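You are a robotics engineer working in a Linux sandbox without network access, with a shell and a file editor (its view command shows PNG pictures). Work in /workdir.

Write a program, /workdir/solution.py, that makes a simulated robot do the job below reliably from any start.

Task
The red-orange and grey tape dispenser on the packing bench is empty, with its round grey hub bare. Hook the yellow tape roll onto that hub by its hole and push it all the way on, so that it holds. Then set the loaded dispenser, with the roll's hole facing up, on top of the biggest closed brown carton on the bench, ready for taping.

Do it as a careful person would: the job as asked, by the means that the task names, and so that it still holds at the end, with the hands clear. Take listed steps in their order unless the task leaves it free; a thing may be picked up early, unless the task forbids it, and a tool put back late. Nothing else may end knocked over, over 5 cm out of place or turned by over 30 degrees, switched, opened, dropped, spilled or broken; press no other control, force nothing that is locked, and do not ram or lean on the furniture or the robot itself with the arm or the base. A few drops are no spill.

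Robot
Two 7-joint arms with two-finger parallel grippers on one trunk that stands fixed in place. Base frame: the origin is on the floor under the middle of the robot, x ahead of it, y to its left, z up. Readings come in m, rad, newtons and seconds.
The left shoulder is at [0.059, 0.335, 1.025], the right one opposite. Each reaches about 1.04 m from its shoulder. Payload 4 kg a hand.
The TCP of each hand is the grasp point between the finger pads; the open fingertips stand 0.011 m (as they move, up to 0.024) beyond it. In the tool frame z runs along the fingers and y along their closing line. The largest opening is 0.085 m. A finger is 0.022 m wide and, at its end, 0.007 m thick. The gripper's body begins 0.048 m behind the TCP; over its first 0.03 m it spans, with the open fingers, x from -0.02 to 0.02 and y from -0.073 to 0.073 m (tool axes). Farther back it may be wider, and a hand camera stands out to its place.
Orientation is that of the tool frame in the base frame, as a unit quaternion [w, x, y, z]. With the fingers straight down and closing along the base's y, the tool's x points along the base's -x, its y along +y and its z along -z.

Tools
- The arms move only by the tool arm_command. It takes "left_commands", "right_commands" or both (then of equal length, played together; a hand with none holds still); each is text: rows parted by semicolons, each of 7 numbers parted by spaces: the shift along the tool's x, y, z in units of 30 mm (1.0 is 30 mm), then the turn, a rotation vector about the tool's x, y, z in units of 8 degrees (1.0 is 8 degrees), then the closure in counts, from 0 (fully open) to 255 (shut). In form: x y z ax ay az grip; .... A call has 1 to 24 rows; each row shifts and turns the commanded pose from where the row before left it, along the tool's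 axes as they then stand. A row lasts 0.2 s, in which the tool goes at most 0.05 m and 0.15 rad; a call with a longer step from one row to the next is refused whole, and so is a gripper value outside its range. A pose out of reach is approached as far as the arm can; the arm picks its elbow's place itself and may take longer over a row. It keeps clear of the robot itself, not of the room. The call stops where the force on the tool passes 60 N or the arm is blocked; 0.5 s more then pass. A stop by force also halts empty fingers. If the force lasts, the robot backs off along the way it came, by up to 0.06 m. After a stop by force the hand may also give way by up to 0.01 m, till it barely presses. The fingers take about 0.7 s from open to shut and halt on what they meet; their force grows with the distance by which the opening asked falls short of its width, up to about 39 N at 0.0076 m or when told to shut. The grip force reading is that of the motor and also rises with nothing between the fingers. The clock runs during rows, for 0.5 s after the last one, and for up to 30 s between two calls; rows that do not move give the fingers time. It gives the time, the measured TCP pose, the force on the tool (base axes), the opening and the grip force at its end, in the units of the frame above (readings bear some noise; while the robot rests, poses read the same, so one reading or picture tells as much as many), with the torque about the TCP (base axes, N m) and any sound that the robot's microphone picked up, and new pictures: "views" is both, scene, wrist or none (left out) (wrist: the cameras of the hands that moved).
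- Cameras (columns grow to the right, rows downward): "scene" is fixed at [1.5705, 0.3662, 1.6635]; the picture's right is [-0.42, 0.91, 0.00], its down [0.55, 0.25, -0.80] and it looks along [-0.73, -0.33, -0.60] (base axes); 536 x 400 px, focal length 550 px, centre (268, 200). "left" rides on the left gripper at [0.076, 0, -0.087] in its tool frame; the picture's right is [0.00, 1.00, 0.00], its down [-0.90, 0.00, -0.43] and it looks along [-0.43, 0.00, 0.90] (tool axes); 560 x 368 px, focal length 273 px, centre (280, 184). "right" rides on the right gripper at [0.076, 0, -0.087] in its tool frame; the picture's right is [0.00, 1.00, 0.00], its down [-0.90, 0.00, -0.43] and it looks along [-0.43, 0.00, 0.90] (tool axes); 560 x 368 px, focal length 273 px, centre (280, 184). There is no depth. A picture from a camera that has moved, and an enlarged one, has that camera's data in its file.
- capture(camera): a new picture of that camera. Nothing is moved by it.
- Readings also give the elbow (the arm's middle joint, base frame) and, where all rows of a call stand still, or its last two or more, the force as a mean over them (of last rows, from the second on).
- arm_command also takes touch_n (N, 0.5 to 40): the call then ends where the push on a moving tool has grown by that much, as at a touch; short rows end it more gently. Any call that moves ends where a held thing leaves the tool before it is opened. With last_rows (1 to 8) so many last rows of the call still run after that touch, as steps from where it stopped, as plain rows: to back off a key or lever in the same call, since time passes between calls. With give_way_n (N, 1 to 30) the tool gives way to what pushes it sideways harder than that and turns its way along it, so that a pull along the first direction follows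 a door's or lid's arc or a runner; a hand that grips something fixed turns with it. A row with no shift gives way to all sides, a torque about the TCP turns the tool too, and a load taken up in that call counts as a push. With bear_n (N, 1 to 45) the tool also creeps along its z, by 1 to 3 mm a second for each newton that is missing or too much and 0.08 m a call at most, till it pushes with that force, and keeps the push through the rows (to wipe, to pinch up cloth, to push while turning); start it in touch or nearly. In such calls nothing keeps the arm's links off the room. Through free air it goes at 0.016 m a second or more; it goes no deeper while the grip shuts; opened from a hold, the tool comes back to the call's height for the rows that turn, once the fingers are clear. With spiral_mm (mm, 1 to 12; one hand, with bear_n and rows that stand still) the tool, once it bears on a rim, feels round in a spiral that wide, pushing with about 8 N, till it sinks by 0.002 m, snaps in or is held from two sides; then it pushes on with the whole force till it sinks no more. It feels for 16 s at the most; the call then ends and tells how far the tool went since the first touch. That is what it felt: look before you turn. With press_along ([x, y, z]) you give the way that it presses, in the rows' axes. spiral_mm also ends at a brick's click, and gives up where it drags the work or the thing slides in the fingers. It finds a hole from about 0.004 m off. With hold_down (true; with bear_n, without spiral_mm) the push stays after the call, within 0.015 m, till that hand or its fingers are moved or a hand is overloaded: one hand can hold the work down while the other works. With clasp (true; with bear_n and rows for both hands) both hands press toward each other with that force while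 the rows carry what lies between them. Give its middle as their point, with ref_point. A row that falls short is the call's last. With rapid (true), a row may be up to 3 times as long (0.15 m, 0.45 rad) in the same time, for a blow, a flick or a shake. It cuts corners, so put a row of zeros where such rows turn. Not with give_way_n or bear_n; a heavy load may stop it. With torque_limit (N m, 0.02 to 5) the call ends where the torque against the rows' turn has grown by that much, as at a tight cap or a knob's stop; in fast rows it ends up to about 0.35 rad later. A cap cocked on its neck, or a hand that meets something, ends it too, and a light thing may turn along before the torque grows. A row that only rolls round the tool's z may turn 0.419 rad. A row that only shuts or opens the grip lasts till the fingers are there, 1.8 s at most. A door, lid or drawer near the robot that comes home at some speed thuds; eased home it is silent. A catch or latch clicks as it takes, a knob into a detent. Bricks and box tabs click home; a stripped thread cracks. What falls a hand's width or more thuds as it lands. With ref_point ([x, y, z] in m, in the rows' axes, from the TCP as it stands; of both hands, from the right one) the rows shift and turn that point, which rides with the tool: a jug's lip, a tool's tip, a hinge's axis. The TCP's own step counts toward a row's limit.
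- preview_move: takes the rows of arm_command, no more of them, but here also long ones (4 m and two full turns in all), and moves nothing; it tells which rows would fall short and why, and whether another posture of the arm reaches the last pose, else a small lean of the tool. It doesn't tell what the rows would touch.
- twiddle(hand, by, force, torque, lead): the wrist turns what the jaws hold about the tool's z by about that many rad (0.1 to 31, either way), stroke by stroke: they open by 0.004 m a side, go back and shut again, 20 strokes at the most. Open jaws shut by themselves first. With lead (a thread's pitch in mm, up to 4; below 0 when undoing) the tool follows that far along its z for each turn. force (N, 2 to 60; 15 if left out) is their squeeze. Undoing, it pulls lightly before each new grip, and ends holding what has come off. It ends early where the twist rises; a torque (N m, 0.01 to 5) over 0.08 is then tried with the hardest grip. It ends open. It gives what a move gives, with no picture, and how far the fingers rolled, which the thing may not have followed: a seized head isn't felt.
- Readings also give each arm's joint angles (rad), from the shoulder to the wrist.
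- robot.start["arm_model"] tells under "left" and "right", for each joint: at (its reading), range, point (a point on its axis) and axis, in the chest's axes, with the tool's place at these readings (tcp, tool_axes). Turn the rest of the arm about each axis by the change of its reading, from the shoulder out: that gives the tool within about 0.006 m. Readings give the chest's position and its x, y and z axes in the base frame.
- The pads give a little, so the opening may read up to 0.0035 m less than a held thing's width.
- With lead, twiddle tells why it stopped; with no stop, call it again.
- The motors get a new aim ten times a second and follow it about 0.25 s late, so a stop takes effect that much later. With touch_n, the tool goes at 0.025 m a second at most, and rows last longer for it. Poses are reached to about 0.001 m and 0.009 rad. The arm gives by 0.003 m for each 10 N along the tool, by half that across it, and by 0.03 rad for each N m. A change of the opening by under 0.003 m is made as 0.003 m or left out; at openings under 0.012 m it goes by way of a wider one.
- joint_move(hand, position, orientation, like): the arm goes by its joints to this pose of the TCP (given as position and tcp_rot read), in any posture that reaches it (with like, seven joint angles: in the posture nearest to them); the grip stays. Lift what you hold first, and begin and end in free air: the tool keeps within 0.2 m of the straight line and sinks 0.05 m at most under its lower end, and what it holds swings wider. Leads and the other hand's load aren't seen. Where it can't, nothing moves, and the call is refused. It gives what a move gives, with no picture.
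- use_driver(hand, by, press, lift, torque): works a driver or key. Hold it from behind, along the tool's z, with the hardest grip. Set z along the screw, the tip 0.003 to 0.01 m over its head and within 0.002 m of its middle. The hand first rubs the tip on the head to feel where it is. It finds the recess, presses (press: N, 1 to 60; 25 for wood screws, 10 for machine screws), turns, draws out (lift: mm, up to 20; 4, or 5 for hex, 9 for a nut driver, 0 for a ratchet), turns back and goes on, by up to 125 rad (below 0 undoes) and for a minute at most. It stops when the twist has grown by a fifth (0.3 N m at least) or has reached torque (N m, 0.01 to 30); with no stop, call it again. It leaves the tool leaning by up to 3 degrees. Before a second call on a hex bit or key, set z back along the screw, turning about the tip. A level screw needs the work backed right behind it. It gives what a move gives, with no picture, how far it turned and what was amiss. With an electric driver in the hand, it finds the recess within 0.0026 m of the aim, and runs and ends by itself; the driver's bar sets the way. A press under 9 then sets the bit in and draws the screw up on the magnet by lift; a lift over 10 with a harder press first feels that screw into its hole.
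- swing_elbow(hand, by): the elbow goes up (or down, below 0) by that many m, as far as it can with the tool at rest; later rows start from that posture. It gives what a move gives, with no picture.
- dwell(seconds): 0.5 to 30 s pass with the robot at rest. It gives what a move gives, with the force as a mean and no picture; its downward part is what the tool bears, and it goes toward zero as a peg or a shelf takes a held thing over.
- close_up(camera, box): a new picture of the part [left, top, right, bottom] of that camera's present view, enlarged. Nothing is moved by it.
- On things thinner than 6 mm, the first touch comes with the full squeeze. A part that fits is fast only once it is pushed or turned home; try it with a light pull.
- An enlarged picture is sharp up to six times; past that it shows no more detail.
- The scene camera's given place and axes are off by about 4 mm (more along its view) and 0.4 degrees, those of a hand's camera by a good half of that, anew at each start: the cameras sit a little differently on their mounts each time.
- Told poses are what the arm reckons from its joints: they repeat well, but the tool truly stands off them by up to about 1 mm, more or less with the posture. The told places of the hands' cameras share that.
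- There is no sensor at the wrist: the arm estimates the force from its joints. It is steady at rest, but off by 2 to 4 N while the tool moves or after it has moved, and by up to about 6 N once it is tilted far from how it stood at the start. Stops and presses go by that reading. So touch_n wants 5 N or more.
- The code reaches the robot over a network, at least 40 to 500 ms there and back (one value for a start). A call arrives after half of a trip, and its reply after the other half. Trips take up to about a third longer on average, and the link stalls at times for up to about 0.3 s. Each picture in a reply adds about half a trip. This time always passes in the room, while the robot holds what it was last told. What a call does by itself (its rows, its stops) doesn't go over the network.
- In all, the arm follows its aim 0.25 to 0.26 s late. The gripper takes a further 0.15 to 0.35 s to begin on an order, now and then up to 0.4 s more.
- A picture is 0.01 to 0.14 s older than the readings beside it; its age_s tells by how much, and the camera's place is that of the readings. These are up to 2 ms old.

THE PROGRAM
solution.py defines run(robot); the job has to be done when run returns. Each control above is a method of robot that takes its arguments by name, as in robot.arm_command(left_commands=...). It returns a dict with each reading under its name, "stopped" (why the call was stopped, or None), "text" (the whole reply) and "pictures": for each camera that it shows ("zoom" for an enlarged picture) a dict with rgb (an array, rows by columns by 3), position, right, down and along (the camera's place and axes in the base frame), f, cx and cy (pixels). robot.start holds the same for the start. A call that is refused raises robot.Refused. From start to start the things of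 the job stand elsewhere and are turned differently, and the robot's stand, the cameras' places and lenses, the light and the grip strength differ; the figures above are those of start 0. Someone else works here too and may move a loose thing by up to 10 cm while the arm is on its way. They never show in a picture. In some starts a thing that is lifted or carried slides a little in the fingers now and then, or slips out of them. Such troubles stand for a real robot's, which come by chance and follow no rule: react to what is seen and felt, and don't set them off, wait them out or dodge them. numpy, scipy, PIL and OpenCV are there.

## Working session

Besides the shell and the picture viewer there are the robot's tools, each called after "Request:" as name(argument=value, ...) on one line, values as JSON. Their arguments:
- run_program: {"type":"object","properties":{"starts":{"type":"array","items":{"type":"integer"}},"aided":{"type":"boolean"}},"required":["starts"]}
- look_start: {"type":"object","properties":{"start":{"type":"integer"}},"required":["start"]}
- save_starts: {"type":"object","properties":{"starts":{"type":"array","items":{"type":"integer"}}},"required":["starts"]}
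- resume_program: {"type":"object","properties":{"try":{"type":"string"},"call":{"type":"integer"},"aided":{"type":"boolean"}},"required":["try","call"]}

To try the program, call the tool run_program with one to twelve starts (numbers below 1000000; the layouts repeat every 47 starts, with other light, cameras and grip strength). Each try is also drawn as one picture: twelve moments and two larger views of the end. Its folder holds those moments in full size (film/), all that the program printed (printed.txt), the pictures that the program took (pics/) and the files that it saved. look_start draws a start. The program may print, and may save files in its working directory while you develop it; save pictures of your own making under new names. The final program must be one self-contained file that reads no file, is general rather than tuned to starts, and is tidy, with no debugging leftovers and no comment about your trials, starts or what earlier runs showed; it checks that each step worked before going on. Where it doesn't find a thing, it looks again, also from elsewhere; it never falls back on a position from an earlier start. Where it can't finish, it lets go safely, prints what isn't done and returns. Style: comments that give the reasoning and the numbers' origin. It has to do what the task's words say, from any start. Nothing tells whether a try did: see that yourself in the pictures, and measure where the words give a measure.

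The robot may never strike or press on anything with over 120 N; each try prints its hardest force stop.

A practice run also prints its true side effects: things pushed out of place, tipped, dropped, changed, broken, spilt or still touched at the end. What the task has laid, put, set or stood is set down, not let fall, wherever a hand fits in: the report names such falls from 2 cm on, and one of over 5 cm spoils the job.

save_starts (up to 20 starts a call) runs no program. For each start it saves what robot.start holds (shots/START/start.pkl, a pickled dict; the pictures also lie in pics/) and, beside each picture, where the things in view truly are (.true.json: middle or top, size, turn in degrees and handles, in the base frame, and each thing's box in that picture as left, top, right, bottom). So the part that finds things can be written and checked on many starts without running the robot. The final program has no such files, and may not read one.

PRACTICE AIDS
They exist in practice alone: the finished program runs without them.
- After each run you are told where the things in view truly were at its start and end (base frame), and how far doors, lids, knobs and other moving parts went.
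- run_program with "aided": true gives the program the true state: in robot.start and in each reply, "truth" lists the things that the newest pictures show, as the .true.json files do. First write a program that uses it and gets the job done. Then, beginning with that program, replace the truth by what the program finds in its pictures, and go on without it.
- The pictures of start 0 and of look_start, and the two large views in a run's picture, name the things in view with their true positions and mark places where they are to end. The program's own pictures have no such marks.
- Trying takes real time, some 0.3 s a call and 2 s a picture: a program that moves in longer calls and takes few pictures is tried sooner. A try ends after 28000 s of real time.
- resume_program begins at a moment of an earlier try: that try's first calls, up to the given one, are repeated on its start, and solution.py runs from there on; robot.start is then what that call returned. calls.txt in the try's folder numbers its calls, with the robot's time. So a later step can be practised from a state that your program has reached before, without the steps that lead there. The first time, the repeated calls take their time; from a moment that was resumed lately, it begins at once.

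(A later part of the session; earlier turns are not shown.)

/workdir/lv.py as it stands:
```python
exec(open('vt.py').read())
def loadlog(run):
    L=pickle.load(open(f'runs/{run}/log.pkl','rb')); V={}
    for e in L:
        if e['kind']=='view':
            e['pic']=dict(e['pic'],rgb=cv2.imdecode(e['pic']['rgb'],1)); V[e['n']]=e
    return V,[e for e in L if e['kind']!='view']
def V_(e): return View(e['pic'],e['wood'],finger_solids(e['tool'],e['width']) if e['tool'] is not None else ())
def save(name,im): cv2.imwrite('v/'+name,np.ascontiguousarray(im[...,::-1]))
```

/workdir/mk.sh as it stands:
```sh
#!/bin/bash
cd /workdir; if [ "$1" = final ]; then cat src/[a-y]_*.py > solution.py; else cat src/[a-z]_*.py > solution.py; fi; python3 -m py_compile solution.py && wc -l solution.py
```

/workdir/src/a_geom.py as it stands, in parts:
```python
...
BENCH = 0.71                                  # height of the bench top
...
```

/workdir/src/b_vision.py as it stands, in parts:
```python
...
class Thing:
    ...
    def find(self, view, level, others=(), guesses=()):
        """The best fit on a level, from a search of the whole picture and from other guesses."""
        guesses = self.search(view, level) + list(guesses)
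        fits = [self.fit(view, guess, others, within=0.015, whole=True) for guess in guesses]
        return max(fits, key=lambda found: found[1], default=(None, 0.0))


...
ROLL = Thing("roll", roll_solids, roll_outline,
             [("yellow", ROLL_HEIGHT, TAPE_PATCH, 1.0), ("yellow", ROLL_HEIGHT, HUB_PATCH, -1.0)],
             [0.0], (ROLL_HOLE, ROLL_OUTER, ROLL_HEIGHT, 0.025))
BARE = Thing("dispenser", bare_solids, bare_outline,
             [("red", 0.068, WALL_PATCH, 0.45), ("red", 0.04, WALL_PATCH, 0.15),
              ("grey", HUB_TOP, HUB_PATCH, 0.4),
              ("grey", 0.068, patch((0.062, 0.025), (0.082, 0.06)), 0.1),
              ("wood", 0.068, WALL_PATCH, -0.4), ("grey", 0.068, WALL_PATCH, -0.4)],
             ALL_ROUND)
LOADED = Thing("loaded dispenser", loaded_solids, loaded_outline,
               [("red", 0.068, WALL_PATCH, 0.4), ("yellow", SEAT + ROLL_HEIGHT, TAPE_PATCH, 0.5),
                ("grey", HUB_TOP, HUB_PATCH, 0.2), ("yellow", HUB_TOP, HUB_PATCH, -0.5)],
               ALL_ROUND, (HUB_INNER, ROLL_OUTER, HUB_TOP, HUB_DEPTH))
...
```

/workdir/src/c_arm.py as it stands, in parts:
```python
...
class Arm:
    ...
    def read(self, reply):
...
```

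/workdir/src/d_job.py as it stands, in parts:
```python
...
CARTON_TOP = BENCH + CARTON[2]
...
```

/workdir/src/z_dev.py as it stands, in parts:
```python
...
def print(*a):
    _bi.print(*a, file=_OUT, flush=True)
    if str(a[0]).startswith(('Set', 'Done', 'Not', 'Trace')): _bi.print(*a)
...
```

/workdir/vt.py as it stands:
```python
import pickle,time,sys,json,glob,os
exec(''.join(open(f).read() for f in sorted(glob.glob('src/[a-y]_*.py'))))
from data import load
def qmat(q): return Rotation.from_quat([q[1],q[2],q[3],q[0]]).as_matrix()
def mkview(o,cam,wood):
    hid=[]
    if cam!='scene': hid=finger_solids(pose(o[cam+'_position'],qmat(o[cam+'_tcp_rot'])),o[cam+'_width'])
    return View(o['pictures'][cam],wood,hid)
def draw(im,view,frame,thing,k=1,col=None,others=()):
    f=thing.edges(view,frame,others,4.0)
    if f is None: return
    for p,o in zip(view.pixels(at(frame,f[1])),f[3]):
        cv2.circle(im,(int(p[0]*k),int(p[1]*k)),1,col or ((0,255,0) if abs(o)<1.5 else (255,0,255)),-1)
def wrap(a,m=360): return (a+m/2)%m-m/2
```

```bash
cd /workdir; cat src/c_arm.py; cat src/z_dev.py
```

```text
# ---- The arms ------------------------------------------------------------------------------
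WRIST = 0.3095                # from the wrist's centre to the TCP, by robot.start["arm_model"]
REACH = 0.72                  # shoulder to wrist: 0.735 with the elbow straight, less a reserve
ELBOW_UP = [0.0, 0.4, 0.0, 1.6, 0.0, 0.5, 0.0]    # leaves every joint far from its limits
TOUCH = 7.0                   # clear of the force reading's own error of up to 4 N


class Setback(Exception):
    """A step did not work. The job goes on from a fresh look at the bench."""


class Load:
    """What a hand holds: the thing, the tool's pose in its frame, and where it was taken from."""

    def __init__(self, thing, hold, origin, width):
        self.thing, self.hold, self.origin, self.width = thing, hold, origin, width

    def frame(self, tool):
        return tool @ np.linalg.inv(self.hold)

    def solids(self, tool):
        return self.thing.solids(self.frame(tool))

    def levelled(self, tool, position):
        """The tool pose that has the thing upright at a position, turned as it is at `tool`."""
        return flat_pose(*position, yaw_of(self.frame(tool))) @ self.hold


class Arm:
    def __init__(self, robot, hand):
        self.robot, self.hand = robot, hand
        side = 1 if hand == "left" else -1
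        self.shoulder = np.array([0.059, 0.335 * side, 1.025])
        # Out of the other arm's way, with the camera on the middle of the bench.
        self.rest = pose([0.57, 0.36 * side, 1.08], tool_rotation(-18 * DEG * side, 49 * DEG))
        self.opening, self.load, self.heard_snap = OPEN, None, False
        self.camera_shift = 0.0               # puts the camera's given place right, along its view
        self.read(robot.start)
        self.aim = self.tool                  # rows count from the commanded pose

    def read(self, reply):
        w, x, y, z = reply[self.hand + "_tcp_rot"]
        rotation = Rotation.from_quat([x, y, z, w]).as_matrix()
        self.tool = pose(reply[self.hand + "_position"], rotation)
        self.width = reply[self.hand + "_width"]
        self.heard_snap |= any("heard" in line and ("snap" in line or "click" in line)
                               for line in reply["text"].splitlines())
        if self.load and (self.width < self.load.width / 2 or "left the tool" in reply["text"]):
            name, self.load, self.aim = self.load.thing.name, None, self.tool
            raise Setback(f"the {name} slipped out of the fingers")

    def stretch(self, tool):
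        return np.linalg.norm(at(tool, -WRIST * UP) - self.shoulder)

    def within_reach(self, tool, thing=None):
        """A tool pose, drawn in toward the shoulder as far as the arm and its load require.

        The shoulder's motor stalls under the loaded dispenser about 0.92 m out at the height of
        the bench, and somewhat farther out where the arm stands higher.
        """
        out = (tool[:3, 3] - self.shoulder) * [1, 1, 0]
        excess = max(1.1 * (self.stretch(tool) - REACH), 0)
        if thing is LOADED:
            excess = max(excess, np.linalg.norm(out) - 0.88 - 0.3 * (tool[2, 3] - BENCH))
        return shifted(tool, -unit(out) * excess)

    def heading_to(self, frame):
        return np.arctan2(frame[1, 3] - self.shoulder[1], frame[0, 3] - self.shoulder[0])

    def unfold(self):
        """Goes to the rest pose by the joints, which also gives the arm a good posture."""
        x, y, z, w = Rotation.from_matrix(self.rest[:3, :3]).as_quat().tolist()
        try:
            self.read(self.robot.joint_move(hand=self.hand, position=self.rest[:3, 3].tolist(),
                                            orientation=[w, x, y, z], like=ELBOW_UP))
            self.aim = self.tool
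        except self.robot.Refused:
            self.go(self.rest)

    def play(self, rows, **options):
        """Plays rows of shifts and turns. Tells whether they ended at a touch that was awaited."""
        closure = int(round(255 * (1 - self.opening / OPEN)))
        for first in range(0, len(rows), 24):
            text = "; ".join(" ".join(f"{value:.4f}" for value in row) + f" {closure}"
                             for row in rows[first:first + 24])
            reply = self.robot.arm_command(**{self.hand + "_commands": text}, **options)
            self.read(reply)
            stopped = reply["stopped"] or ""
            if stopped or "out of reach" in reply["text"]:
                self.aim = self.tool
            if stopped and options:
                return True
            if stopped:
                raise Setback(f"the {self.hand} arm {stopped}")
        return False

    def go(self, goal, step=0.04, **options):
        """Moves the tool in a straight line, by at most `step` and 0.12 rad in a row."""
        start, shift = self.aim[:3, :3], goal[:3, 3] - self.aim[:3, 3]
        twist = Rotation.from_matrix(start.T @ goal[:3, :3]).as_rotvec()
        length = max(np.linalg.norm(shift) / step, np.linalg.norm(twist) / 0.12)
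        if length < 0.005:
            return False
        count, self.aim = int(np.ceil(length)), goal
        rows = [np.r_[shift @ start @ turn(twist * k / count) / 0.03, twist / (8 * DEG)] / count
                for k in range(count)]
        touched = self.play(rows, **options)
        if not touched and np.linalg.norm(self.tool[:3, 3] - goal[:3, 3]) > 0.004:
            self.aim = self.tool              # more than the servo's 1 mm: the reckoning is off
        return touched

    def settle(self):
        """Lets the last millimetre of a move die away, and reckons on from where the tool is."""
        self.read(self.robot.dwell(seconds=0.5))
        self.aim = self.tool

    def feel(self, goal, step=0.003):
        """Moves slowly and stops at a touch, so that the 0.25 s lag adds only a few newtons."""
        return self.go(goal, step, touch_n=TOUCH)

    def feel_for_hole(self):
        """Bears down lightly and spirals out till the load sinks, or at most 5 mm."""
        self.play(np.zeros((2, 6)), bear_n=8, spiral_mm=5, press_along=(-self.tool[2, :3]).tolist())
        self.aim = self.tool

    def press(self, touching, force):
        """Pushes straight down with a force, from a pose that just touches, and eases off again.

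        The leaning arm gives by 1.1 mm a newton upward and by 0.4 of that away from the robot. So
        the stroke slants back toward the robot: a plumb one would shove the work along the bench.
        """
        give = 0.0011 * (UP + 0.4 * unit(touching[:3, 2] * [1, 1, 0]))
        self.go(shifted(touching, 3 * give))                  # each stop leaves the lean a bit off
        if force > 40:                                        # the most that touch_n takes
            self.go(shifted(touching, (40 - force) * give), 0.005)
        self.go(shifted(self.aim, -60 * give), 0.003, touch_n=min(force, 40))

    def jaws(self, opening):
        if opening != self.opening:
            self.opening, self.load = opening, None
            self.play(np.zeros((1, 6)))


# ---- Choosing how to stand -----------------------------------------------------------------
# The hand leans away from the robot: that carries it farther than the arm reaches with the fingers
# straight down. Past 55 degrees its body would meet the roll.
LEANS = np.arange(20, 56, 5) * DEG
PLAY = 0.022                  # jaws wider than the wall: 11 mm a side covers any error of sight


def pinches(thing):
    """The ways to pinch a thing's ring wall: the tool's pose in its frame, and the width."""
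    inner, outer, top, room = thing.ring
    for lean in LEANS:
        depth = min(room, 0.030 * np.cos(lean))               # 30 mm of the 37 mm long pad
        span = 2 * FINGER_HALF_WIDTH * np.cos(lean) + depth * np.tan(lean)   # of pad under the rim
        width = outer - np.sqrt(inner ** 2 - (span / 2) ** 2)  # the inner pad is a chord
        back = tip_beyond(width) * np.sin(lean) - depth * np.tan(lean) / 2   # centres that chord
        for side in (-1, 1):
            tcp = [-back, side * (outer - width / 2), top - depth + tip_below(width, lean)]
            yield pose(tcp, tool_rotation(0, lean)), width


def pushes():
    """The ways to set both open fingertips on the roll's face, one on each side of the hole."""
    for lean in LEANS:
        back = tip_beyond(OPEN) * np.sin(lean) - FINGER_HALF_WIDTH * np.cos(lean)
        yield pose([-back, 0, ROLL_HEIGHT + tip_below(OPEN, lean)], tool_rotation(0, lean))


def stance(arm, frame, hold, opening, solids, clutter, thing=None, leeway=0.0):
    """The easiest turn of a hold about a frame's axis, as (effort, tool pose).

    The hand has to clear the solids, and the arm to reach there and HOVER above it, or to within
    `leeway` of that. Each term of the effort is 1 where it begins to be awkward; an impossible
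    stance has infinite effort.
    """
    points, best = hand_points(opening), (np.inf, None)
    solids = [solid for solid in solids                       # rings on the axis are to be touched
              if isinstance(solid, Box) or apart(solid.frame, frame) > 0.02]
    for yaw in ALL_ROUND:
        tool = frame @ flat_pose(0, 0, 0, yaw) @ hold
        heading = np.arctan2(tool[0, 1], -tool[1, 1])         # square to the closing line
        swing = np.angle(np.exp(1j * (heading - arm.heading_to(frame))))
        lean = np.arccos(np.clip(-tool[2, 2], -1, 1))
        stretch = max(arm.stretch(tool), arm.stretch(raised(tool, HOVER)))
        if abs(swing) > 60 * DEG or stretch > REACH + leeway or abs(tool[2, 1]) > 0.5:
            continue
        effort = ((swing / (35 * DEG)) ** 2 + ((lean - 25 * DEG) / (20 * DEG)) ** 2
                  + (max(stretch - 0.66, 0) / 0.045) ** 2
                  + (apart(arm.within_reach(tool, thing), tool) / 0.015) ** 2)
        if effort < best[0]:
            placed = at(tool, points)
            room = min(gap(placed, solids), placed[:, 2].min() - BENCH)
            effort += (max(0.022 - room, 0) / 0.008) ** 2 + 4 * (gap(placed, [clutter]) < 0.01)
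            if room > 0.005 and effort < best[0]:
                best = effort, tool
    return best




# ================= development logging =================
import pickle as _pk, time as _tm, traceback as _tb
import builtins as _bi
_OUT = open('log.txt', 'w')
def print(*a):
    _bi.print(*a, file=_OUT, flush=True)
    if str(a[0]).startswith(('Set', 'Done', 'Not', 'Trace')): _bi.print(*a)
_LOG = []; _S = {'truth': {}, 'n': 0, 'depth': 0}
_NAMES = {'roll': 'wide tape roll', 'dispenser': 'dispenser hub', 'loaded dispenser': 'dispenser hub', 'big carton': 'big carton', 'hub': 'dispenser hub', 'roll on the hub': 'dispenser hub'}
_DROP = None
def _drop(s, name, kw):
    if _DROP is None or name != 'arm_command' or _S.get('dropped'): return
    h = 'left' if 'left_commands' in kw else 'right'; arm = next(a for a in _S['job'].arms if a.hand == h)
    if not arm.load or arm.load.thing.name != _DROP: return
    if 'left' not in _S: _S['left'] = int(s.start['pictures']['scene']['rgb'].sum() % (26 if _DROP == 'roll' else 20)) + 2
    rows = kw[h + '_commands'].split(';')
    if _S['left'] >= len(rows): _S['left'] -= len(rows); return
    k = _S['left']; _S['dropped'] = True
    s.r.arm_command(**{h + '_commands': ';'.join(rows[:k] + [r.rsplit(' ', 1)[0] + (' 140' if _DROP == 'roll' else ' 115') for r in rows[k:k + 2]])})
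    o = s.r.arm_command(**{h + '_commands': '0 0 0 0 0 0 255'}); print('Setback (dev drop) at', o[h + '_position']); return o
_init = Job.__init__
def _i(job, r): _S['job'] = job; _init(job, r)
Job.__init__ = _i
class _Proxy:
    def __init__(s, r): s.r = r; s.start = r.start; s.Refused = r.Refused
    def __getattr__(s, name):
        def call(**kw):
            o = _drop(s, name, kw) or getattr(s.r, name)(**kw); _S['n'] += 1
            if 'truth' in o and name == 'capture':
                _S['truth'] = T = {t['name']: t for t in o['truth']}
                print(f"[{_S['n']}] capture {kw['camera']}", ' '.join(f"{n.split()[-1]}={T[n]['centre']}/{T[n].get('yaw')}/{T[n].get('tilt')}" for n in ['wide tape roll', 'tape dispenser', 'big carton'] if n in T))
            elif name == 'capture': print(f"[{_S['n']}] capture {kw['camera']}")
            elif name == 'dwell': pass
            else:
                h = kw.get('hand') or ('left' if 'left_commands' in kw else 'right')
                opts = {k: v for k, v in kw.items() if k in ('touch_n', 'bear_n')}
                rows = kw.get(h + '_commands', '').count(';') + 1
                print(f"[{_S['n']}] t{o['clock']} {h} {name[:5]} r{rows} {opts or ''} p{o[h+'_position']} F{o[h+'_force']} w{o[h+'_width']} q{np.round(o[h+'_joint angles'],1).tolist()}")
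            for l in o['text'].split('\n'):
                if l.strip() and not l.startswith(('clock', 'left_', 'right_', 'chest', 'left joints', 'right joints', 'picture', 'truth', 'taken', 'stops so')): print('      !', l[:200])
            return o
        return call
def _wrap(cls, name, after):
    f = getattr(cls, name)
    def g(*a, **k):
        _S['depth'] += 1
        try: r = f(*a, **k)
        finally: _S['depth'] -= 1
        after(r, *a, **k); return r
    setattr(cls, name, g)
def _fitlog(kind):
    def after(r, thing, view, x, *a, **k):
        if _S['depth']: return
        view.n = getattr(view, 'n', _S['n']); F, q = r; T = getattr(view, 'truth', _S['truth']).get(_NAMES[thing.name]); e = ''
        if F is None: return
        if T:
            h = {'wide tape roll': 0.03, 'dispenser hub': 0.033, 'big carton': 0.065}[T['name']]
            e = f"err {np.round((at(F, UP*h) - T['centre'])*1000, 1)}"
        _LOG.append(dict(kind=kind, n=view.n, thing=thing.name, guess=x, frame=F, q=q))
        print(f"      {kind} [{view.n}] {thing.name} q{q:.2f} {np.round(F[:3,3],4)} yaw {yaw_of(F)/DEG:.0f} tilt {tilt_of(F)/DEG:.1f} {e}")
    return after
_wrap(Thing, 'fit', _fitlog('fit')); _wrap(Thing, 'refit', _fitlog('fit')); _wrap(Thing, 'find', _fitlog('find'))
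_view = Job.view
def _v(job, arm=None):
    v = _view(job, arm); v.n = _S['n']; v.truth = _S['truth']; cam = arm.hand if arm else 'scene'
    _LOG.append(dict(kind='view', pic={**v.picture, 'rgb': cv2.imencode('.png', v.picture['rgb'])[1]}, n=v.n, cam=cam, tool=arm.tool if arm else None, width=arm.width if arm else None, truth=v.truth, wood=job.wood.get(cam), step=_S.get('step'),
                     where={t.name: f for t, f in job.where.items()}, loads=[(a.load.thing.name, a.load.frame(a.tool)) for a in job.arms if a.load]))
    return v
Job.view = _v
def _announce(name):
    f = getattr(Job, name)
    def g(*a, **k):
        print('==', name); _S['step'] = name; return f(*a, **k)
    g.__name__ = name; setattr(Job, name, g)
for _n in ['survey', 'take', 'thread_roll', 'push_home', 'deliver', 'meeting_place', 'unload', 'stand_back', 'set_down', 'let_go']:
    if hasattr(Job, _n): _announce(_n)
_run = run
def run(robot):
    try: _run(_Proxy(robot))
    except Exception: print(_tb.format_exc())
    _pk.dump(_LOG, open('log.pkl', 'wb'))
```

```bash
cd /workdir; cat src/d_job.py
```

```text
# ---- The job -------------------------------------------------------------------------------
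SEEN = 0.5                    # right fits have a support of 0.55 to 0.95, wrong ones under 0.45
MARGIN = 0.018                # kept between a moving hand or load and everything else
THREADED = HUB_TOP + 0.025 - ROLL_HEIGHT      # a held roll's height when a finger meets the hub
CARTON_TOP = BENCH + CARTON[2]
OFF_MIDDLE = 0.025            # the carton's top is 78 mm wide to each side, the roll 58 mm

Way = collections.namedtuple("Way", "effort arm hold width tool")


def solids_of(where, but=None):
    return [solid for thing, frame in where.items() if thing is not but
            for solid in thing.solids(frame)]


def level_of(frame):
    return BENCH if frame[2, 3] < BENCH + CARTON[2] / 2 else CARTON_TOP


def most_agreed(sightings, expected):
    """Of the (pose, support) that several views gave, the one that the views bear out best.

    One camera can hardly tell a thing on the carton from one farther off on the bench, so the
    poses at which the thing is expected count for half a sighting.
    """
    def votes(sighting):
        return sighting[1] + sum(support for frame, support in voters
                                 if np.linalg.norm((frame - sighting[0])[:3, 3]) < 0.04)

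    voters = [s for s in sightings if s[0] is not None] + [(frame, 0.4) for frame in expected]
    return max((s for s in sightings if s[1] > SEEN), key=votes, default=(None,))[0]


class Job:
    def __init__(self, robot):
        self.robot = robot
        self.arms = [Arm(robot, "left"), Arm(robot, "right")]
        self.wood = {camera: wood_colour(picture)
                     for camera, picture in robot.start["pictures"].items()}
        self.where = {}                       # the poses of the things that no hand holds
        self.clutter = None
        self.pushed_home = self.set_on_carton = False

    # -- Seeing --
    def view(self, arm=None):
        """A new picture from a hand's camera, or from the scene camera."""
        camera = arm.hand if arm else "scene"
        if arm:
            arm.settle()
        picture = self.robot.capture(camera=camera)["pictures"][camera]
        if self.wood.get(camera) is None:
            self.wood[camera] = wood_colour(picture)
        wood = next((w for w in [self.wood[camera], *self.wood.values()] if w is not None), None)
        if wood is None:
            raise Setback("the bench top isn't in sight")
        if arm is None:
            return View(picture, wood)
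        return View(camera_moved(picture, arm.camera_shift * np.array(picture["along"])), wood,
                    finger_solids(arm.tool, arm.width))

    def lookouts(self):
        """Views of the bench: from the three cameras' usual places, then from elsewhere."""
        yield [self.view()] + [self.view(arm) for arm in self.arms]
        for forward, inward, lean in ((0.22, 0.2, 40), (0.0, 0.3, 20), (0.15, -0.05, 30)):
            for arm in self.arms:
                shift = [forward, -inward * np.sign(arm.shoulder[1]), 0]
                arm.go(pose(arm.rest[:3, 3] + shift, tool_rotation(0, lean * DEG)))
                view = self.view(arm)
                arm.go(arm.rest)
                yield [view]

    def survey(self):
        """Finds the things of the job afresh, and the clutter round them."""
        sightings, found, views = collections.defaultdict(list), {}, []

        def seek(thing, levels, screens=()):
            known = [self.where[thing]] if thing in self.where else []
            for level in levels:
                guesses = [frame for frame in known if level_of(frame) == level]
                sightings[thing] += [thing.find(view, level, screens, guesses) for view in fresh]
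            frame = most_agreed(sightings[thing], known)
            if frame is not None:
                found[thing] = frame

        for fresh in self.lookouts():
            views += fresh
            seek(LOADED, [BENCH, CARTON_TOP] if self.pushed_home else [BENCH])
            things = [LOADED] if LOADED in found or self.pushed_home else [BARE, ROLL]
            for thing in set(things) - {LOADED}:
                seek(thing, [BENCH])
            seek(BIG_CARTON, [BENCH], solids_of({t: found[t] for t in things if t in found}))
            missing = [thing.name for thing in things + [BIG_CARTON] if thing not in found]
            if not missing:
                self.where = {thing: found[thing] for thing in things + [BIG_CARTON]}
                self.clutter = Clutter(views, solids_of(self.where))
                return
        raise Setback("not found: " + ", ".join(missing))

    def follow(self, thing, view, freedom=SLIDING):
        """Brings a thing's pose up to date. Tells whether it was still about where it had been."""
        before = self.where[thing]
        screens = solids_of(self.where, but=thing)
        screens += [solid for arm in self.arms if arm.load for solid in arm.load.solids(arm.tool)]
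        frame, support = thing.refit(view, before, screens, freedom, 0.02)
        if support > SEEN:
            self.where[thing] = frame
            return apart(frame, before) < 0.025
        for arm in [None] + [arm for arm in self.arms if not arm.load]:
            frame, support = thing.find(self.view(arm), level_of(before), screens, [before])
            if support > SEEN and apart(frame, before) < 0.02:    # within a far camera's error
                return True
            if support > SEEN and apart(frame, before) < 0.15:    # moved by 10 cm at the most
                self.where[thing] = frame
                return False
        raise Setback(f"the {thing.name} is no longer where it was")

    def calibrate(self, arm, view, thing):
        """Sets a hand camera's place right by the height at which it has just seen a thing.

        The given place is off by up to 9 mm along the view. What is left over is the thing's own.
        """
        along, frame = np.array(view.picture["along"]), self.where[thing]
        shift = arm.camera_shift + (level_of(frame) - frame[2, 3]) / along[2]
        shift = np.clip(shift, -0.009, 0.009)
        self.where[thing] = shifted(frame, (shift - arm.camera_shift) * along)
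        arm.camera_shift = shift

    def check_hold(self, arm, view):
        """Measures how the load sits in the fingers now: it may have slid."""
        load = arm.load
        frame, support = IN_HAND[load.thing].refit(view, load.frame(arm.tool), (), FREE, 0.012)
        if support < SEEN:
            raise Setback(f"the {load.thing.name} doesn't sit in the fingers as it should")
        load.hold = np.linalg.inv(frame) @ arm.tool

    # -- Planning --
    def ways(self, thing):
        return [Way(0, arm, hold, width, None)
                for arm in self.arms for hold, width in pinches(thing)]

    def goal(self, thing):
        """Where the job wants the roll or the loaded dispenser."""
        if thing is ROLL:
            return raised(self.where[BARE], THREADED)
        return raised(self.where[BIG_CARTON], CARTON[2])

    def placing(self, way, thing, target):
        """The easiest stance that has a thing at a target, as (effort, tool pose)."""
        leeway = OFF_MIDDLE if target[2, 3] > BENCH + 0.1 else 0.0
        effort, tool = stance(way.arm, target, way.hold, way.width + PLAY,
                              solids_of(self.where, but=thing), self.clutter, thing, leeway)
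        if tool is None or apart(way.arm.within_reach(tool, thing), tool) > leeway + 1e-6:
            return np.inf, None
        return effort, tool

    def plan(self, thing, origin, target, ways):
        """The easiest of these ways to carry a thing from one pose to another; None if none."""
        others, best = solids_of(self.where, but=thing), Way(np.inf, *[None] * 4)
        for way in ways:
            effort, tool = stance(way.arm, origin, way.hold, way.width + PLAY,
                                  others + thing.solids(origin), self.clutter, thing)
            if effort < best.effort:
                # What is too heavy to lift that far out is first drawn in along the bench.
                draw = (way.arm.within_reach(tool, thing) - tool)[:3, 3]
                if draw.any() and gap(points_of(thing.solids(origin)) + draw, others) < 0.01:
                    continue
                effort += self.placing(way, thing, target)[0]
                if effort < best.effort:
                    best = way._replace(effort=effort, tool=tool)
        return best if best.arm else None

    def meeting_place(self, thing, target, effort):
        """A bare spot where a thing can change hands, each leg within an effort; None if none."""
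        origin, others, ways = self.where[thing], solids_of(self.where, but=thing), self.ways(thing)
        spots = on_plane(BENCH)[::7, ::7].reshape(-1, 3)
        spots = [spot for spot in spots if self.clutter.bare_radius(spot) > thing.sweep - 0.02
                 and gap(spot[None], others) > thing.sweep + MARGIN]
        # Both arms work at ease round (0.70, 0): 0.72 m from either shoulder.
        for spot in sorted(spots, key=lambda spot: np.hypot(spot[0] - 0.70, spot[1]))[:20]:
            place = pose(spot, origin[:3, :3])
            legs = (self.plan(thing, *leg, ways) for leg in ((origin, place), (place, target)))
            if all(way and way.effort < effort for way in legs):
                return place
        return None

    # -- Moving --
    def clears(self, arm, tools):
        """Whether a hand and its load keep their distance from everything at these poses."""
        points = hand_points(arm.width)
        if arm.load:
            thing, frame = arm.load.thing, arm.load.frame(np.eye(4))
            rings = [circle(radius, 0, 36) for radius in np.arange(thing.sweep, 0, -0.02)]
            points = np.vstack([points, at(frame, np.vstack(rings))])
        points = np.vstack([at(tool, points) for tool in tools])
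        room = gap(points, solids_of(self.where) + [self.clutter])
        return min(room, points[:, 2].min() - BENCH) > MARGIN

    def travel(self, arm, goal):
        """Goes up, across and down, no higher than it takes to pass everything."""
        for other in self.arms:
            if other is not arm and goal is not arm.rest and apart(other.aim, other.rest) > 0.05:
                self.travel(other, other.rest)
        start, thing = arm.aim, arm.load.thing if arm.load else None
        for height in np.arange(min(start[2, 3], goal[2, 3], 1.1), 1.11, 0.01):
            a, b = (arm.within_reach(raised(end, max(height - end[2, 3], 0)), thing)
                    for end in (start, goal))
            if self.clears(arm, between(a, b, 20)):
                break
        for waypoint in (a, b, goal):
            arm.go(waypoint, 0.025 if arm.load else 0.04)

    def over(self, arm, target):
        """The easiest tool pose that has the hand's load at a target."""
        load = arm.load
        tool = self.placing(Way(0, arm, load.hold, load.width, None), load.thing, target)[1]
        if tool is None:
            raise Setback(f"the {load.thing.name} can't be put there as it is held")
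        return tool

    # -- Picking up and putting down --
    def take(self, thing, target):
        """Picks a thing up with a hand and a hold that also suit the target. Returns the arm."""
        for _ in range(4):
            way = self.plan(thing, self.where[thing], target, self.ways(thing))
            if way is None:
                raise Setback(f"no hand has the room or the reach to carry the {thing.name}")
            arm = way.arm
            self.travel(arm, raised(way.tool, HOVER))
            arm.jaws(way.width + PLAY)
            view = self.view(arm)
            if self.follow(thing, view, LEVEL):
                self.calibrate(arm, view, thing)
                way = self.plan(thing, self.where[thing], target, [way])
                if way and apart(way.tool, arm.aim) < 0.04:
                    break
        else:
            raise Setback(f"the {thing.name} doesn't stay in sight")
        arm.go(raised(way.tool, 0.04), 0.015)
        if arm.feel(way.tool, 0.004):
            raise Setback(f"a finger met something on its way to the {thing.name}")
        arm.jaws(0)
        if abs(arm.width - way.width) > 0.007:                # the pads give by up to 3.5 mm
            raise Setback(f"the fingers didn't get the {thing.name} by its wall")
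        frame = self.where.pop(thing)
        arm.load = Load(thing, np.linalg.inv(frame) @ arm.tool, frame, arm.width)
        arm.go(arm.within_reach(raised(arm.aim, 0.02), thing), 0.007)
        return arm

    def fetch(self, thing):
        """Picks a thing up for its goal. Where no one hand reaches both well, they take turns."""
        target = self.goal(thing)
        way = self.plan(thing, self.where[thing], target, self.ways(thing))
        if way is None or way.effort > 8:                     # an arm at the end of its reach
            place = self.meeting_place(thing, target, way.effort - 3 if way else np.inf)
            if place is not None:
                self.carry(self.take(thing, place), place)
        return self.take(thing, target)

    def let_go(self, arm):
        """Opens the fingers and draws them straight up out of the thing."""
        load = arm.load
        self.where[load.thing] = load.frame(arm.tool)
        arm.jaws(load.width + PLAY)
        arm.go(raised(arm.aim, HOVER), 0.015)

    def set_down(self, arm, position):
        """Lowers the load till it stands at a position. Tells whether it came to stand there."""
        tool = arm.load.levelled(arm.tool, position)
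        arm.go(raised(tool, 0.02), 0.01)
        # A touch more than 9 mm from the right height is a touch of something else.
        if arm.feel(raised(tool, -0.015)) and abs(arm.tool[2, 3] - tool[2, 3]) < 0.009:
            self.let_go(arm)
            return True
        arm.go(raised(tool, 0.03), 0.01)
        return False

    def carry(self, arm, target):
        """Sets a hand's load down at a pose on the bench, or back where it was."""
        tool = arm.within_reach(self.over(arm, target), arm.load.thing)
        self.travel(arm, raised(tool, 0.025))
        for _ in range(3):
            self.check_hold(arm, self.view(arm))
            if self.set_down(arm, target[:3, 3]):
                return
        raise Setback(f"the {arm.load.thing.name} doesn't come to stand")

    # -- The three steps --
    def sight_hub(self, arm):
        """Measures the held roll and the hub in one picture, so that the camera's error cancels.

        Over the hub the roll would hide it, so the hand stands 0.13 m to the side, which brings
        the hub out beside the fingers. Tells whether the dispenser was still where it had been.
        """
        tool = self.over(arm, self.goal(ROLL))
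        aside = unit((arm.load.frame(tool)[:3, 3] - tool[:3, 3]) * [1, 1, 0])
        beside = shifted(tool, 0.13 * aside - 0.04 * unit(tool[:3, 2] * [1, 1, 0]) + 0.07 * UP)
        while not self.clears(arm, [arm.within_reach(beside)]):
            beside = raised(beside, 0.01)
        self.travel(arm, arm.within_reach(beside))
        view = self.view(arm)
        self.check_hold(arm, view)
        if not self.follow(BARE, view, LEVEL):
            return False
        hub, support = HUB.refit(view, self.where[BARE], arm.load.solids(arm.tool), SHIFTING, 0.009)
        if support > SEEN:
            self.where[BARE] = hub
        return True

    def thread_roll(self):
        """Hooks the roll onto the hub, as far as the finger in its hole lets it go."""
        arm = self.fetch(ROLL)
        for _ in range(5):
            if not any(self.sight_hub(arm) for _ in range(3)):
                break
            rim = at(self.where[BARE], HUB_TOP * UP)
            self.travel(arm, arm.load.levelled(arm.tool, rim + 0.035 * UP))
            self.check_hold(arm, self.view(arm))
            entry = arm.load.levelled(arm.tool, rim)
            arm.go(raised(entry, 0.012), 0.01)
            # The roll sinks 35 mm before the finger meets the hub, and 68 mm where there is no hub.
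            # Its hole clears the hub by only 2 mm a side, so it may stop short, on the rim or a rib.
            if arm.feel(raised(entry, -0.059)) and entry[2, 3] - arm.tool[2, 3] < 0.028:
                arm.feel_for_hole()
            if 0.015 < entry[2, 3] - arm.tool[2, 3] < 0.055:
                arm.go(raised(arm.aim, 0.003))
                self.let_go(arm)
                del self.where[ROLL]
                hub = self.where.pop(BARE)
                self.where[LOADED] = raised(hub, BENCH - hub[2, 3])
                return
            arm.go(raised(entry, 0.035), 0.01)
        raise Setback("the roll doesn't go onto the hub")

    def push_home(self):
        """Pushes the roll down with both fingertips, harder and harder till it snaps in."""
        for _ in range(3):
            seat, solids = raised(self.where[LOADED], SEAT), solids_of(self.where)
            ways = [(*stance(arm, seat, hold, OPEN, solids, self.clutter), arm)
                    for arm in self.arms for hold in pushes()]
            _, tool, arm = min(ways, key=lambda way: way[0])
            if tool is None:
                raise Setback("no hand has the room to push the roll on")
            self.travel(arm, raised(tool, HOVER))
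            arm.jaws(OPEN)
            view = self.view(arm)
            roll, support = ROLL.refit(view, seat, bare_solids(self.where[LOADED]), LEVEL, 0.02)
            if support > SEEN and apart(roll, seat) < 0.02:
                break
            self.follow(LOADED, view)
        else:
            raise Setback("the roll isn't on the hub")
        off = (roll - seat)[:3, 3] * [1, 1, 0]
        tool, self.where[LOADED] = shifted(tool, off), shifted(self.where[LOADED], off)
        arm.go(raised(tool, roll[2, 3] - seat[2, 3] + 0.015), 0.015)
        arm.feel(raised(tool, -0.01))
        touching = raised(tool, arm.tool[2, 3] - tool[2, 3])
        for force in (20, 30, 40, 50):                        # push fits take up to 45 N
            if any(hand.heard_snap for hand in self.arms):
                break
            arm.press(touching, force)
        proud = arm.tool[2, 3] - tool[2, 3]
        arm.go(raised(tool, HOVER), 0.015)
        if abs(proud) > 0.005:
            raise Setback("the roll isn't all the way on")
        self.pushed_home = True

    def sight_carton(self, arm):
        """Measures the carton under the held dispenser. Tells whether it was still there.

        Only the scene camera sees it now. That camera errs by up to 2 cm, but alike for the roll
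        just above the carton, whose place the hand knows.
        """
        view, held = self.view(), arm.load.frame(arm.tool)
        fingers = finger_solids(arm.tool, arm.width)
        seen, support = IN_HAND[LOADED].fit(view, held, fingers, SHIFTING[:2], within=0.025)
        if support > SEEN:
            view = View(camera_moved(view.picture, (held - seen)[:3, 3]), view.wood)
        return self.follow(BIG_CARTON, view)

    def deliver(self):
        """Sets the loaded dispenser on the middle of the carton, or as near it as the arm can."""
        def spot():
            tool = self.over(arm, self.goal(LOADED))
            return arm.within_reach(shifted(tool, -arm.load.frame(tool)[:3, :3] @ LOADED_MIDDLE),
                                    LOADED)

        arm = self.fetch(LOADED)
        for _ in range(5):
            self.travel(arm, raised(spot(), 0.025))
            self.check_hold(arm, self.view(arm))
            if self.sight_carton(arm):
                x, y, _ = arm.load.frame(spot())[:3, 3]
                if self.set_down(arm, [x, y, CARTON_TOP]):
                    self.set_on_carton = True
                    return
        raise Setback("the dispenser doesn't come to stand on the carton")

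    # -- The whole --
    def left_to_do(self):
        """The steps that are not yet done, going by the last survey."""
        steps = [] if self.pushed_home else [self.push_home]
        if LOADED not in self.where:
            return [self.thread_roll, self.push_home, self.deliver]
        off = at(self.where[LOADED], LOADED_MIDDLE) - self.goal(LOADED)[:3, 3]
        # Two cameras may differ by 2 cm, on top of what the arm's reach may have cost.
        self.set_on_carton &= np.linalg.norm(off) < OFF_MIDDLE + 0.03
        return steps + ([] if self.set_on_carton else [self.deliver])

    def unload(self, arm):
        """Puts a hand's load back, or failing that down on whatever is under it."""
        try:
            self.carry(arm, arm.load.origin)
        except Setback:
            if arm.load:
                arm.feel(raised(arm.aim, BENCH - 0.01 - arm.load.frame(arm.aim)[2, 3]))
                self.let_go(arm)

    def stand_back(self, arm):
        """Empties a hand and takes it straight up, then out of the way."""
        if arm.load:
            self.unload(arm)
        if apart(arm.aim, arm.rest) > 0.01:
            if arm.opening == 0:
                arm.jaws(min(arm.width + PLAY, OPEN))
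            arm.go(arm.within_reach(raised(arm.aim, max(0.93 - arm.aim[2, 3], 0))), 0.02)
            self.travel(arm, arm.rest)
        arm.jaws(OPEN)


def run(robot):
    """Looks, does what is left to do, and looks again, till the job is seen to be done."""
    def attempt(action, *arguments):
        try:
            action(*arguments)
            return True
        except (Setback, robot.Refused) as setback:
            print("Setback:", setback)
            return False

    job = Job(robot)
    steps = [job.thread_roll, job.push_home, job.deliver]
    for arm in job.arms:
        attempt(arm.unfold)
    for rounds_left in reversed(range(8)):
        if attempt(job.survey):
            steps = job.left_to_do()
            if not steps:
                print("Done: the loaded dispenser stands on the big carton.")
                return
            if rounds_left:
                all(attempt(step) for step in steps)
        for arm in job.arms:
            any(attempt(job.stand_back, arm) for _ in range(3))
    print("Not done, or not seen to be done:", ", ".join(TASKS[step.__name__] for step in steps))


TASKS = {"thread_roll": "hook the roll onto the hub", "push_home": "push it all the way on",
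         "deliver": "set the dispenser on the big carton"}
```

```bash
cd /workdir; ./mk.sh final; cat dg.py; cat lg.sh; cat s1.py; cat sub.py; ls runs | tail -20
```

```text
1216 solution.py
import sys,re,glob
for d in sorted(sum([glob.glob(f'runs/{a}*') for a in sys.argv[1:]],[])):
    try: L=open(d+'/log.txt').read().split('\n')
    except FileNotFoundError: continue
    steps=''.join({'survey':'S','take':'t','thread_roll':'T','push_home':'P','deliver':'D','meeting_place':'M','unload':'U','stand_back':'','set_down':'d','let_go':'l'}.get(l[3:],'?') for l in L if l.startswith('== '))
    fits=[re.match(r'\s+fit \[(\d+)\] (.*) q([\d.]+) .* tilt ([\d.]+)',l) for l in L]; fits=[m for m in fits if m]
    best={}
    for m in fits: k=(m[1],m[2]); best[k]=max(best.get(k,(0,0)),(float(m[3]),float(m[4])))
    low=[f'{k[1].split()[-1]}[{k[0]}]{v[0]}' for k,v in best.items() if v[0]<0.65]
    tilt=max((v[1] for v in best.values()),default=0)
    F=max(abs(float(x)) for l in L for m in [re.search(r' F\[(.*?)\]',l)] if m for x in m[1].split(','))
    print(d[5:],steps,'hubs',sum(k[1]=='hub' for k in best),'snap',sum('snap' in l for l in L),'push',[int(m[1]) for l in L for m in [re.search(r"touch_n': (\d\d)",l)] if m],f'tilt {tilt} F{F}',' '.join(low),[l[:70] for l in L if l.startswith(('Setback','Not','Trace')) or ('!' in l and 'snap' not in l and 'so far' not in l and 'changed by' not in l)])
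#!/bin/bash
# compact view of a run's log
sed -e 's/ arm_c / /' -e "s/{'touch_n': 7.0}/T/" -e 's/the force on the tool changed by as much as was asked.*/TOUCH/' -e 's/; the commanded pose.*//' -e 's/ q\[.*//' -e 's/carton=[^ ]* [^ ]* [^ ]*//' -e 's/  */ /g' $1/log.txt
exec(open('lv.py').read())
import sys
ims=[]
TH={t.name:t for t in (ROLL,BARE,LOADED,BIG_CARTON,HUB,IN_HAND[LOADED])}
for a in sys.argv[1:]:
    run,n=a.split(':'); n=int(n); V,F=loadlog(run)
    e=V[n]; v=V_(e); k=1.4
    im=cv2.resize(e['pic']['rgb'],None,fx=k,fy=k,interpolation=cv2.INTER_CUBIC)
    for f in F:
        if f['n']==n: draw(im,v,f['frame'],TH[f['thing']],k)
    ims.append(cv2.copyMakeBorder(im,0,560-im.shape[0],0,784-im.shape[1],cv2.BORDER_CONSTANT))
while len(ims)%2: ims.append(ims[0]*0)
save('s.png',np.vstack([np.hstack(ims[i:i+2]) for i in range(0,len(ims),2)]))
def sub(p,pairs):
    s=open(p).read()
    for a,b in pairs:
        assert s.count(a)==1,(p,a,s.count(a)); s=s.replace(a,b)
    open(p,'w').write(s)
def span(p,a,b):
    s=open(p).read(); i=s.index(a); return s[i:s.index(b,i)]
025_start65
025_start66
025_start67
025_start68
025_start69
025_start70
025_start71
025_start72
025_start73
025_start74
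026_start66
027_start66
028_start72
029_start53
030_start72
030_start75
030_start76
030_start78
030_start79
030_start80
```

Request:
run_program(starts=[201,202])

```text
start 201: the program ran to its end; ended at 102 s after 59 calls; force stops 0; side effects: none; picture: runs/031_start201/film.png
truly, at the start (base frame, m): dispenser hub middle [0.756, 0.057, 0.743], turned to -0.0 degrees (shut 0.0, open 360.0); tape dispenser middle [0.765, 0.076, 0.749], turned 7.0 degrees; big carton middle [0.873, -0.285, 0.775], turned 36.0 degrees; wide tape roll middle [0.67, 0.23, 0.74], turned -90.0 degrees
truly, at the end (base frame, m): dispenser hub middle [0.86, -0.287, 0.873], turned to 4.9 degrees (shut 0.0, open 360.0); tape dispenser middle [0.878, -0.275, 0.879], turned -25.0 degrees; big carton middle [0.873, -0.285, 0.775], turned 36.0 degrees; wide tape roll middle [0.86, -0.287, 0.873], turned -135.0 degrees; packing carton front flap middle [0.87, 0.415, 0.87], turned to 6.0 degrees (shut -90.0, open 60.0); packing carton right flap middle [0.93, 0.331, 0.866], turned to 5.0 degrees (shut -90.0, open 60.0); packing carton left flap middle [0.93, 0.5, 0.866], turned to 7.0 degrees (shut -90.0, open 60.0)
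truly, parts that move: dispenser hub turns from 0 (shut) to 360 (open) degrees: -0 at the start, -0.1 to 5.1 on the way, 4.9 at the end; packing carton front flap turns from -90 (shut) to 60 (open) degrees: 6 at the start, 6 to 6 on the way, 6 at the end; packing carton right flap turns from -90 (shut) to 60 (open) degrees: 5 at the start, 5 to 5 on the way, 5 at the end; packing carton left flap turns from -90 (shut) to 60 (open) degrees: 7 at the start, 7 to 7 on the way, 7 at the end; packing carton back flap turns from -90 (shut) to 60 (open) degrees: 4 at the start, 4 to 4 on the way, 4 at the end; sheet end turns from -120 (shut) to 120 (open) degrees: 0 at the start, 0 to 0 on the way, 0 at the end; sheet end turns from -120 (shut) to 120 (open) degrees: 0 at the start, 0 to 0 on the way, 0 at the end; sheet end turns from -120 (shut) to 120 (open) degrees: 0 at the start, 0 to 0 on the way, 0 at the end
Done: the loaded dispenser stands on the big carton.

start 202: the program ran to its end; ended at 133 s after 65 calls; force stops 0; side effects: none; picture: runs/031_start202/film.png
truly, at the start (base frame, m): dispenser hub middle [0.795, -0.032, 0.743], turned to -0.0 degrees (shut 0.0, open 360.0); tape dispenser middle [0.785, -0.051, 0.749], turned -176.0 degrees; big carton middle [0.884, -0.262, 0.775], turned 111.0 degrees
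truly, at the end (base frame, m): dispenser hub middle [0.898, -0.254, 0.873], turned to 0.9 degrees (shut 0.0, open 360.0); tape dispenser middle [0.883, -0.269, 0.879], turned 170.0 degrees; big carton middle [0.884, -0.262, 0.775], turned 111.0 degrees; wide tape roll middle [0.898, -0.254, 0.873], turned -125.0 degrees
truly, parts that move: dispenser hub turns from 0 (shut) to 360 (open) degrees: -0 at the start, -0.3 to 3.1 on the way, 0.9 at the end; packing carton front flap turns from -90 (shut) to 60 (open) degrees: 6 at the start, 6 to 6 on the way, 6 at the end; packing carton right flap turns from -90 (shut) to 60 (open) degrees: 5 at the start, 5 to 5 on the way, 5 at the end; packing carton left flap turns from -90 (shut) to 60 (open) degrees: 7 at the start, 7 to 7 on the way, 7 at the end; packing carton back flap turns from -90 (shut) to 60 (open) degrees: 4 at the start, 4 to 4 on the way, 4 at the end; parcel scale tare button slides from 0 (shut) to 2 (open) mm: -0 at the start, -0 to -0 on the way, -0 at the end; sheet end turns from -120 (shut) to 120 (open) degrees: 0 at the start, 0 to 0 on the way, 0 at the end
Done: the loaded dispenser stands on the big carton.
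```

```bash
cd /workdir; cat lv.py; cat > u1.py <<'EOF'
exec(open('lv.py').read())
import sys,glob
# survey views of earlier runs: BARE and LOADED supports side by side
for run in sys.argv[1:]:
    V,F=loadlog(run)
    for n,e in V.items():
        if e['step']!='survey' or n<6: continue
        v=V_(e); T=e['truth'].get('dispenser hub'); R=e['truth'].get('wide tape roll')
        if not T: continue
        lev=BENCH if T['centre'][2]<0.8 else CARTON_TOP
        s=f"{run} {n} {e['cam']:5s} lev {lev:.2f}"
        for th in (BARE,LOADED,ROLL):
            f,q=th.find(v,lev)
            s+=f" | {th.name[:4]} q{q:.2f} "+('-' if f is None else f"d{np.linalg.norm(f[:2,3]-T['centre'][:2])*1000:.0f}")
        print(s)
EOF
python3 u1.py 025_start65 025_start66 025_start67 025_start68 025_start69 025_start70 030_start76 2>&1 | head -50
```

```text
exec(open('vt.py').read())
def loadlog(run):
    L=pickle.load(open(f'runs/{run}/log.pkl','rb')); V={}
    for e in L:
        if e['kind']=='view':
            e['pic']=dict(e['pic'],rgb=cv2.imdecode(e['pic']['rgb'],1)); V[e['n']]=e
    return V,[e for e in L if e['kind']!='view']
def V_(e): return View(e['pic'],e['wood'],finger_solids(e['tool'],e['width']) if e['tool'] is not None else ())
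def save(name,im): cv2.imwrite('v/'+name,np.ascontiguousarray(im[...,::-1]))
025_start65 7 right lev 0.71 | disp q0.63 d6 | load q0.00 d11 | roll q0.88 d216
025_start65 55 scene lev 0.84 | disp q0.60 d4 | load q0.78 d5 | roll q0.81 d6
025_start65 57 left  lev 0.84 | disp q0.00 d119 | load q0.00 - | roll q0.00 -
025_start65 59 right lev 0.84 | disp q0.62 d4 | load q0.66 d5 | roll q0.81 d7
025_start66 7 right lev 0.71 | disp q0.79 d3 | load q0.00 d5 | roll q0.00 -
025_start66 54 scene lev 0.84 | disp q0.61 d7 | load q0.66 d3 | roll q0.69 d3
025_start66 56 left  lev 0.84 | disp q0.17 d137 | load q0.00 - | roll q0.00 -
025_start66 58 right lev 0.84 | disp q0.46 d2 | load q0.51 d3 | roll q0.80 d5
025_start67 7 right lev 0.71 | disp q0.44 d7 | load q0.00 d12 | roll q0.00 -
025_start67 55 scene lev 0.84 | disp q0.70 d7 | load q0.87 d7 | roll q0.90 d9
025_start67 57 left  lev 0.84 | disp q0.00 d867 | load q0.00 - | roll q0.00 -
025_start67 59 right lev 0.84 | disp q0.54 d5 | load q0.74 d2 | roll q0.81 d3
025_start68 7 right lev 0.71 | disp q0.41 d2 | load q0.00 d9 | roll q0.00 -
025_start68 55 scene lev 0.84 | disp q0.68 d7 | load q0.75 d7 | roll q0.86 d9
025_start68 57 left  lev 0.84 | disp q0.00 d863 | load q0.00 - | roll q0.00 -
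025_start68 59 right lev 0.84 | disp q0.72 d7 | load q0.75 d9 | roll q0.80 d12
025_start69 7 right lev 0.71 | disp q0.67 d3 | load q0.00 d4 | roll q0.00 -
025_start69 61 scene lev 0.84 | disp q0.80 d12 | load q0.80 d12 | roll q0.74 d12
025_start69 63 left  lev 0.84 | disp q0.12 d12 | load q0.47 d11 | roll q0.00 -
025_start69 65 right lev 0.84 | disp q0.83 d1 | load q0.90 d2 | roll q0.92 d5
025_start70 7 right lev 0.71 | disp q0.90 d10 | load q0.00 d10 | roll q0.00 -
025_start70 54 scene lev 0.84 | disp q0.73 d12 | load q0.75 d16 | roll q0.86 d18
025_start70 56 left  lev 0.84 | disp q0.00 d110 | load q0.00 - | roll q0.00 -
025_start70 58 right lev 0.84 | disp q0.86 d2 | load q0.92 d1 | roll q0.90 d3
030_start76 7 right lev 0.71 | disp q0.76 d10 | load q0.00 d11 | roll q0.57 d249
030_start76 22 scene lev 0.71 | disp q0.88 d6 | load q0.60 d150 | roll q0.76 d152
030_start76 24 left  lev 0.71 | disp q0.62 d2 | load q0.38 d146 | roll q0.93 d145
030_start76 26 right lev 0.71 | disp q0.86 d9 | load q0.58 d128 | roll q0.70 d132
030_start76 54 scene lev 0.71 | disp q0.87 d6 | load q0.48 d144 | roll q0.75 d147
030_start76 56 left  lev 0.71 | disp q0.61 d2 | load q0.76 d142 | roll q0.96 d140
030_start76 58 right lev 0.71 | disp q0.88 d3 | load q0.65 d132 | roll q0.86 d136
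030_start76 70 scene lev 0.71 | disp q0.81 d5 | load q0.63 d139 | roll q0.75 d141
030_start76 72 left  lev 0.71 | disp q0.63 d2 | load q0.79 d135 | roll q0.95 d134
030_start76 74 right lev 0.71 | disp q0.82 d3 | load q0.60 d127 | roll q0.85 d130
030_start76 86 scene lev 0.71 | disp q0.80 d5 | load q0.52 d133 | roll q0.70 d135
030_start76 88 left  lev 0.71 | disp q0.63 d2 | load q0.75 d130 | roll q0.96 d128
030_start76 90 right lev 0.71 | disp q0.89 d4 | load q0.47 d125 | roll q0.81 d124
030_start76 103 scene lev 0.71 | disp q0.83 d6 | load q0.30 d132 | roll q0.69 d134
030_start76 105 left  lev 0.71 | disp q0.63 d2 | load q0.67 d129 | roll q0.94 d127
030_start76 107 right lev 0.71 | disp q0.85 d3 | load q0.41 d120 | roll q0.82 d125
030_start76 119 scene lev 0.71 | disp q0.81 d5 | load q0.38 d133 | roll q0.72 d134
030_start76 121 left  lev 0.71 | disp q0.66 d2 | load q0.54 d128 | roll q0.92 d127
030_start76 123 right lev 0.71 | disp q0.88 d4 | load q0.29 d126 | roll q0.84 d126
030_start76 135 scene lev 0.71 | disp q0.83 d5 | load q0.53 d133 | roll q0.69 d135
030_start76 137 left  lev 0.71 | disp q0.63 d1 | load q0.71 d128 | roll q0.95 d127
030_start76 139 right lev 0.71 | disp q0.87 d4 | load q0.37 d122 | roll q0.84 d126
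```

```bash
cd /workdir; for d in runs/02[35]_* runs/030_*; do echo -n "$(basename $d) "; grep -A12 '== push_home' $d/log.txt | grep -m1 'fit .* roll ' | sed -e 's/  */ /g' | cut -d' ' -f5-13 | awk '{print $1,$4,$7,$8}' ; done | paste - - -
```

```text
023_start52 q1.00 0.7046] tilt 0.0	023_start53 q0.98 -0.0592 46 tilt	023_start54 q0.95 0.7169] tilt 0.0
023_start55 q1.00 0.7176] tilt 0.0	023_start56 q0.97 -0.1378 -73 tilt	023_start57 q0.98 -0.012 -61 tilt
023_start58 q0.99 0.7109] tilt 0.0	023_start59 q0.96 -0.0829 12 tilt	023_start60 q0.98 0.7137] tilt 0.0
023_start61 q1.00 -0.033 -175 tilt	023_start62 q0.96 0.7087] tilt 0.0	023_start88 q1.00 0.7093] tilt 0.0
025_start63 q1.00 0.7123] tilt 0.0	025_start64 q0.97 0.7118] tilt 0.0	025_start65 q0.99 0.712 105 tilt
025_start66 q1.00 0.7127] tilt 0.0	025_start67 q0.96 0.7125] tilt 0.0	025_start68 q0.99 0.7115] tilt 0.0
025_start69 q1.00 0.7149] tilt 0.0	025_start70 q1.00 0.7033] tilt 0.0	025_start71 q0.99 -0.064 -105 tilt
025_start72 q0.93 0.711 -88 tilt	025_start73 q1.00 0.7121] tilt 0.0	025_start74 q0.97 -0.1344 103 tilt
030_start72 q0.98 0.7107] tilt 0.0	030_start75 q1.00 0.7143] tilt 0.0	030_start76 q0.99 0.7103] tilt 0.0
030_start78 q1.00 -0.0654 -25 tilt	030_start79 q1.00 0.7123] tilt 0.0	030_start80 
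```

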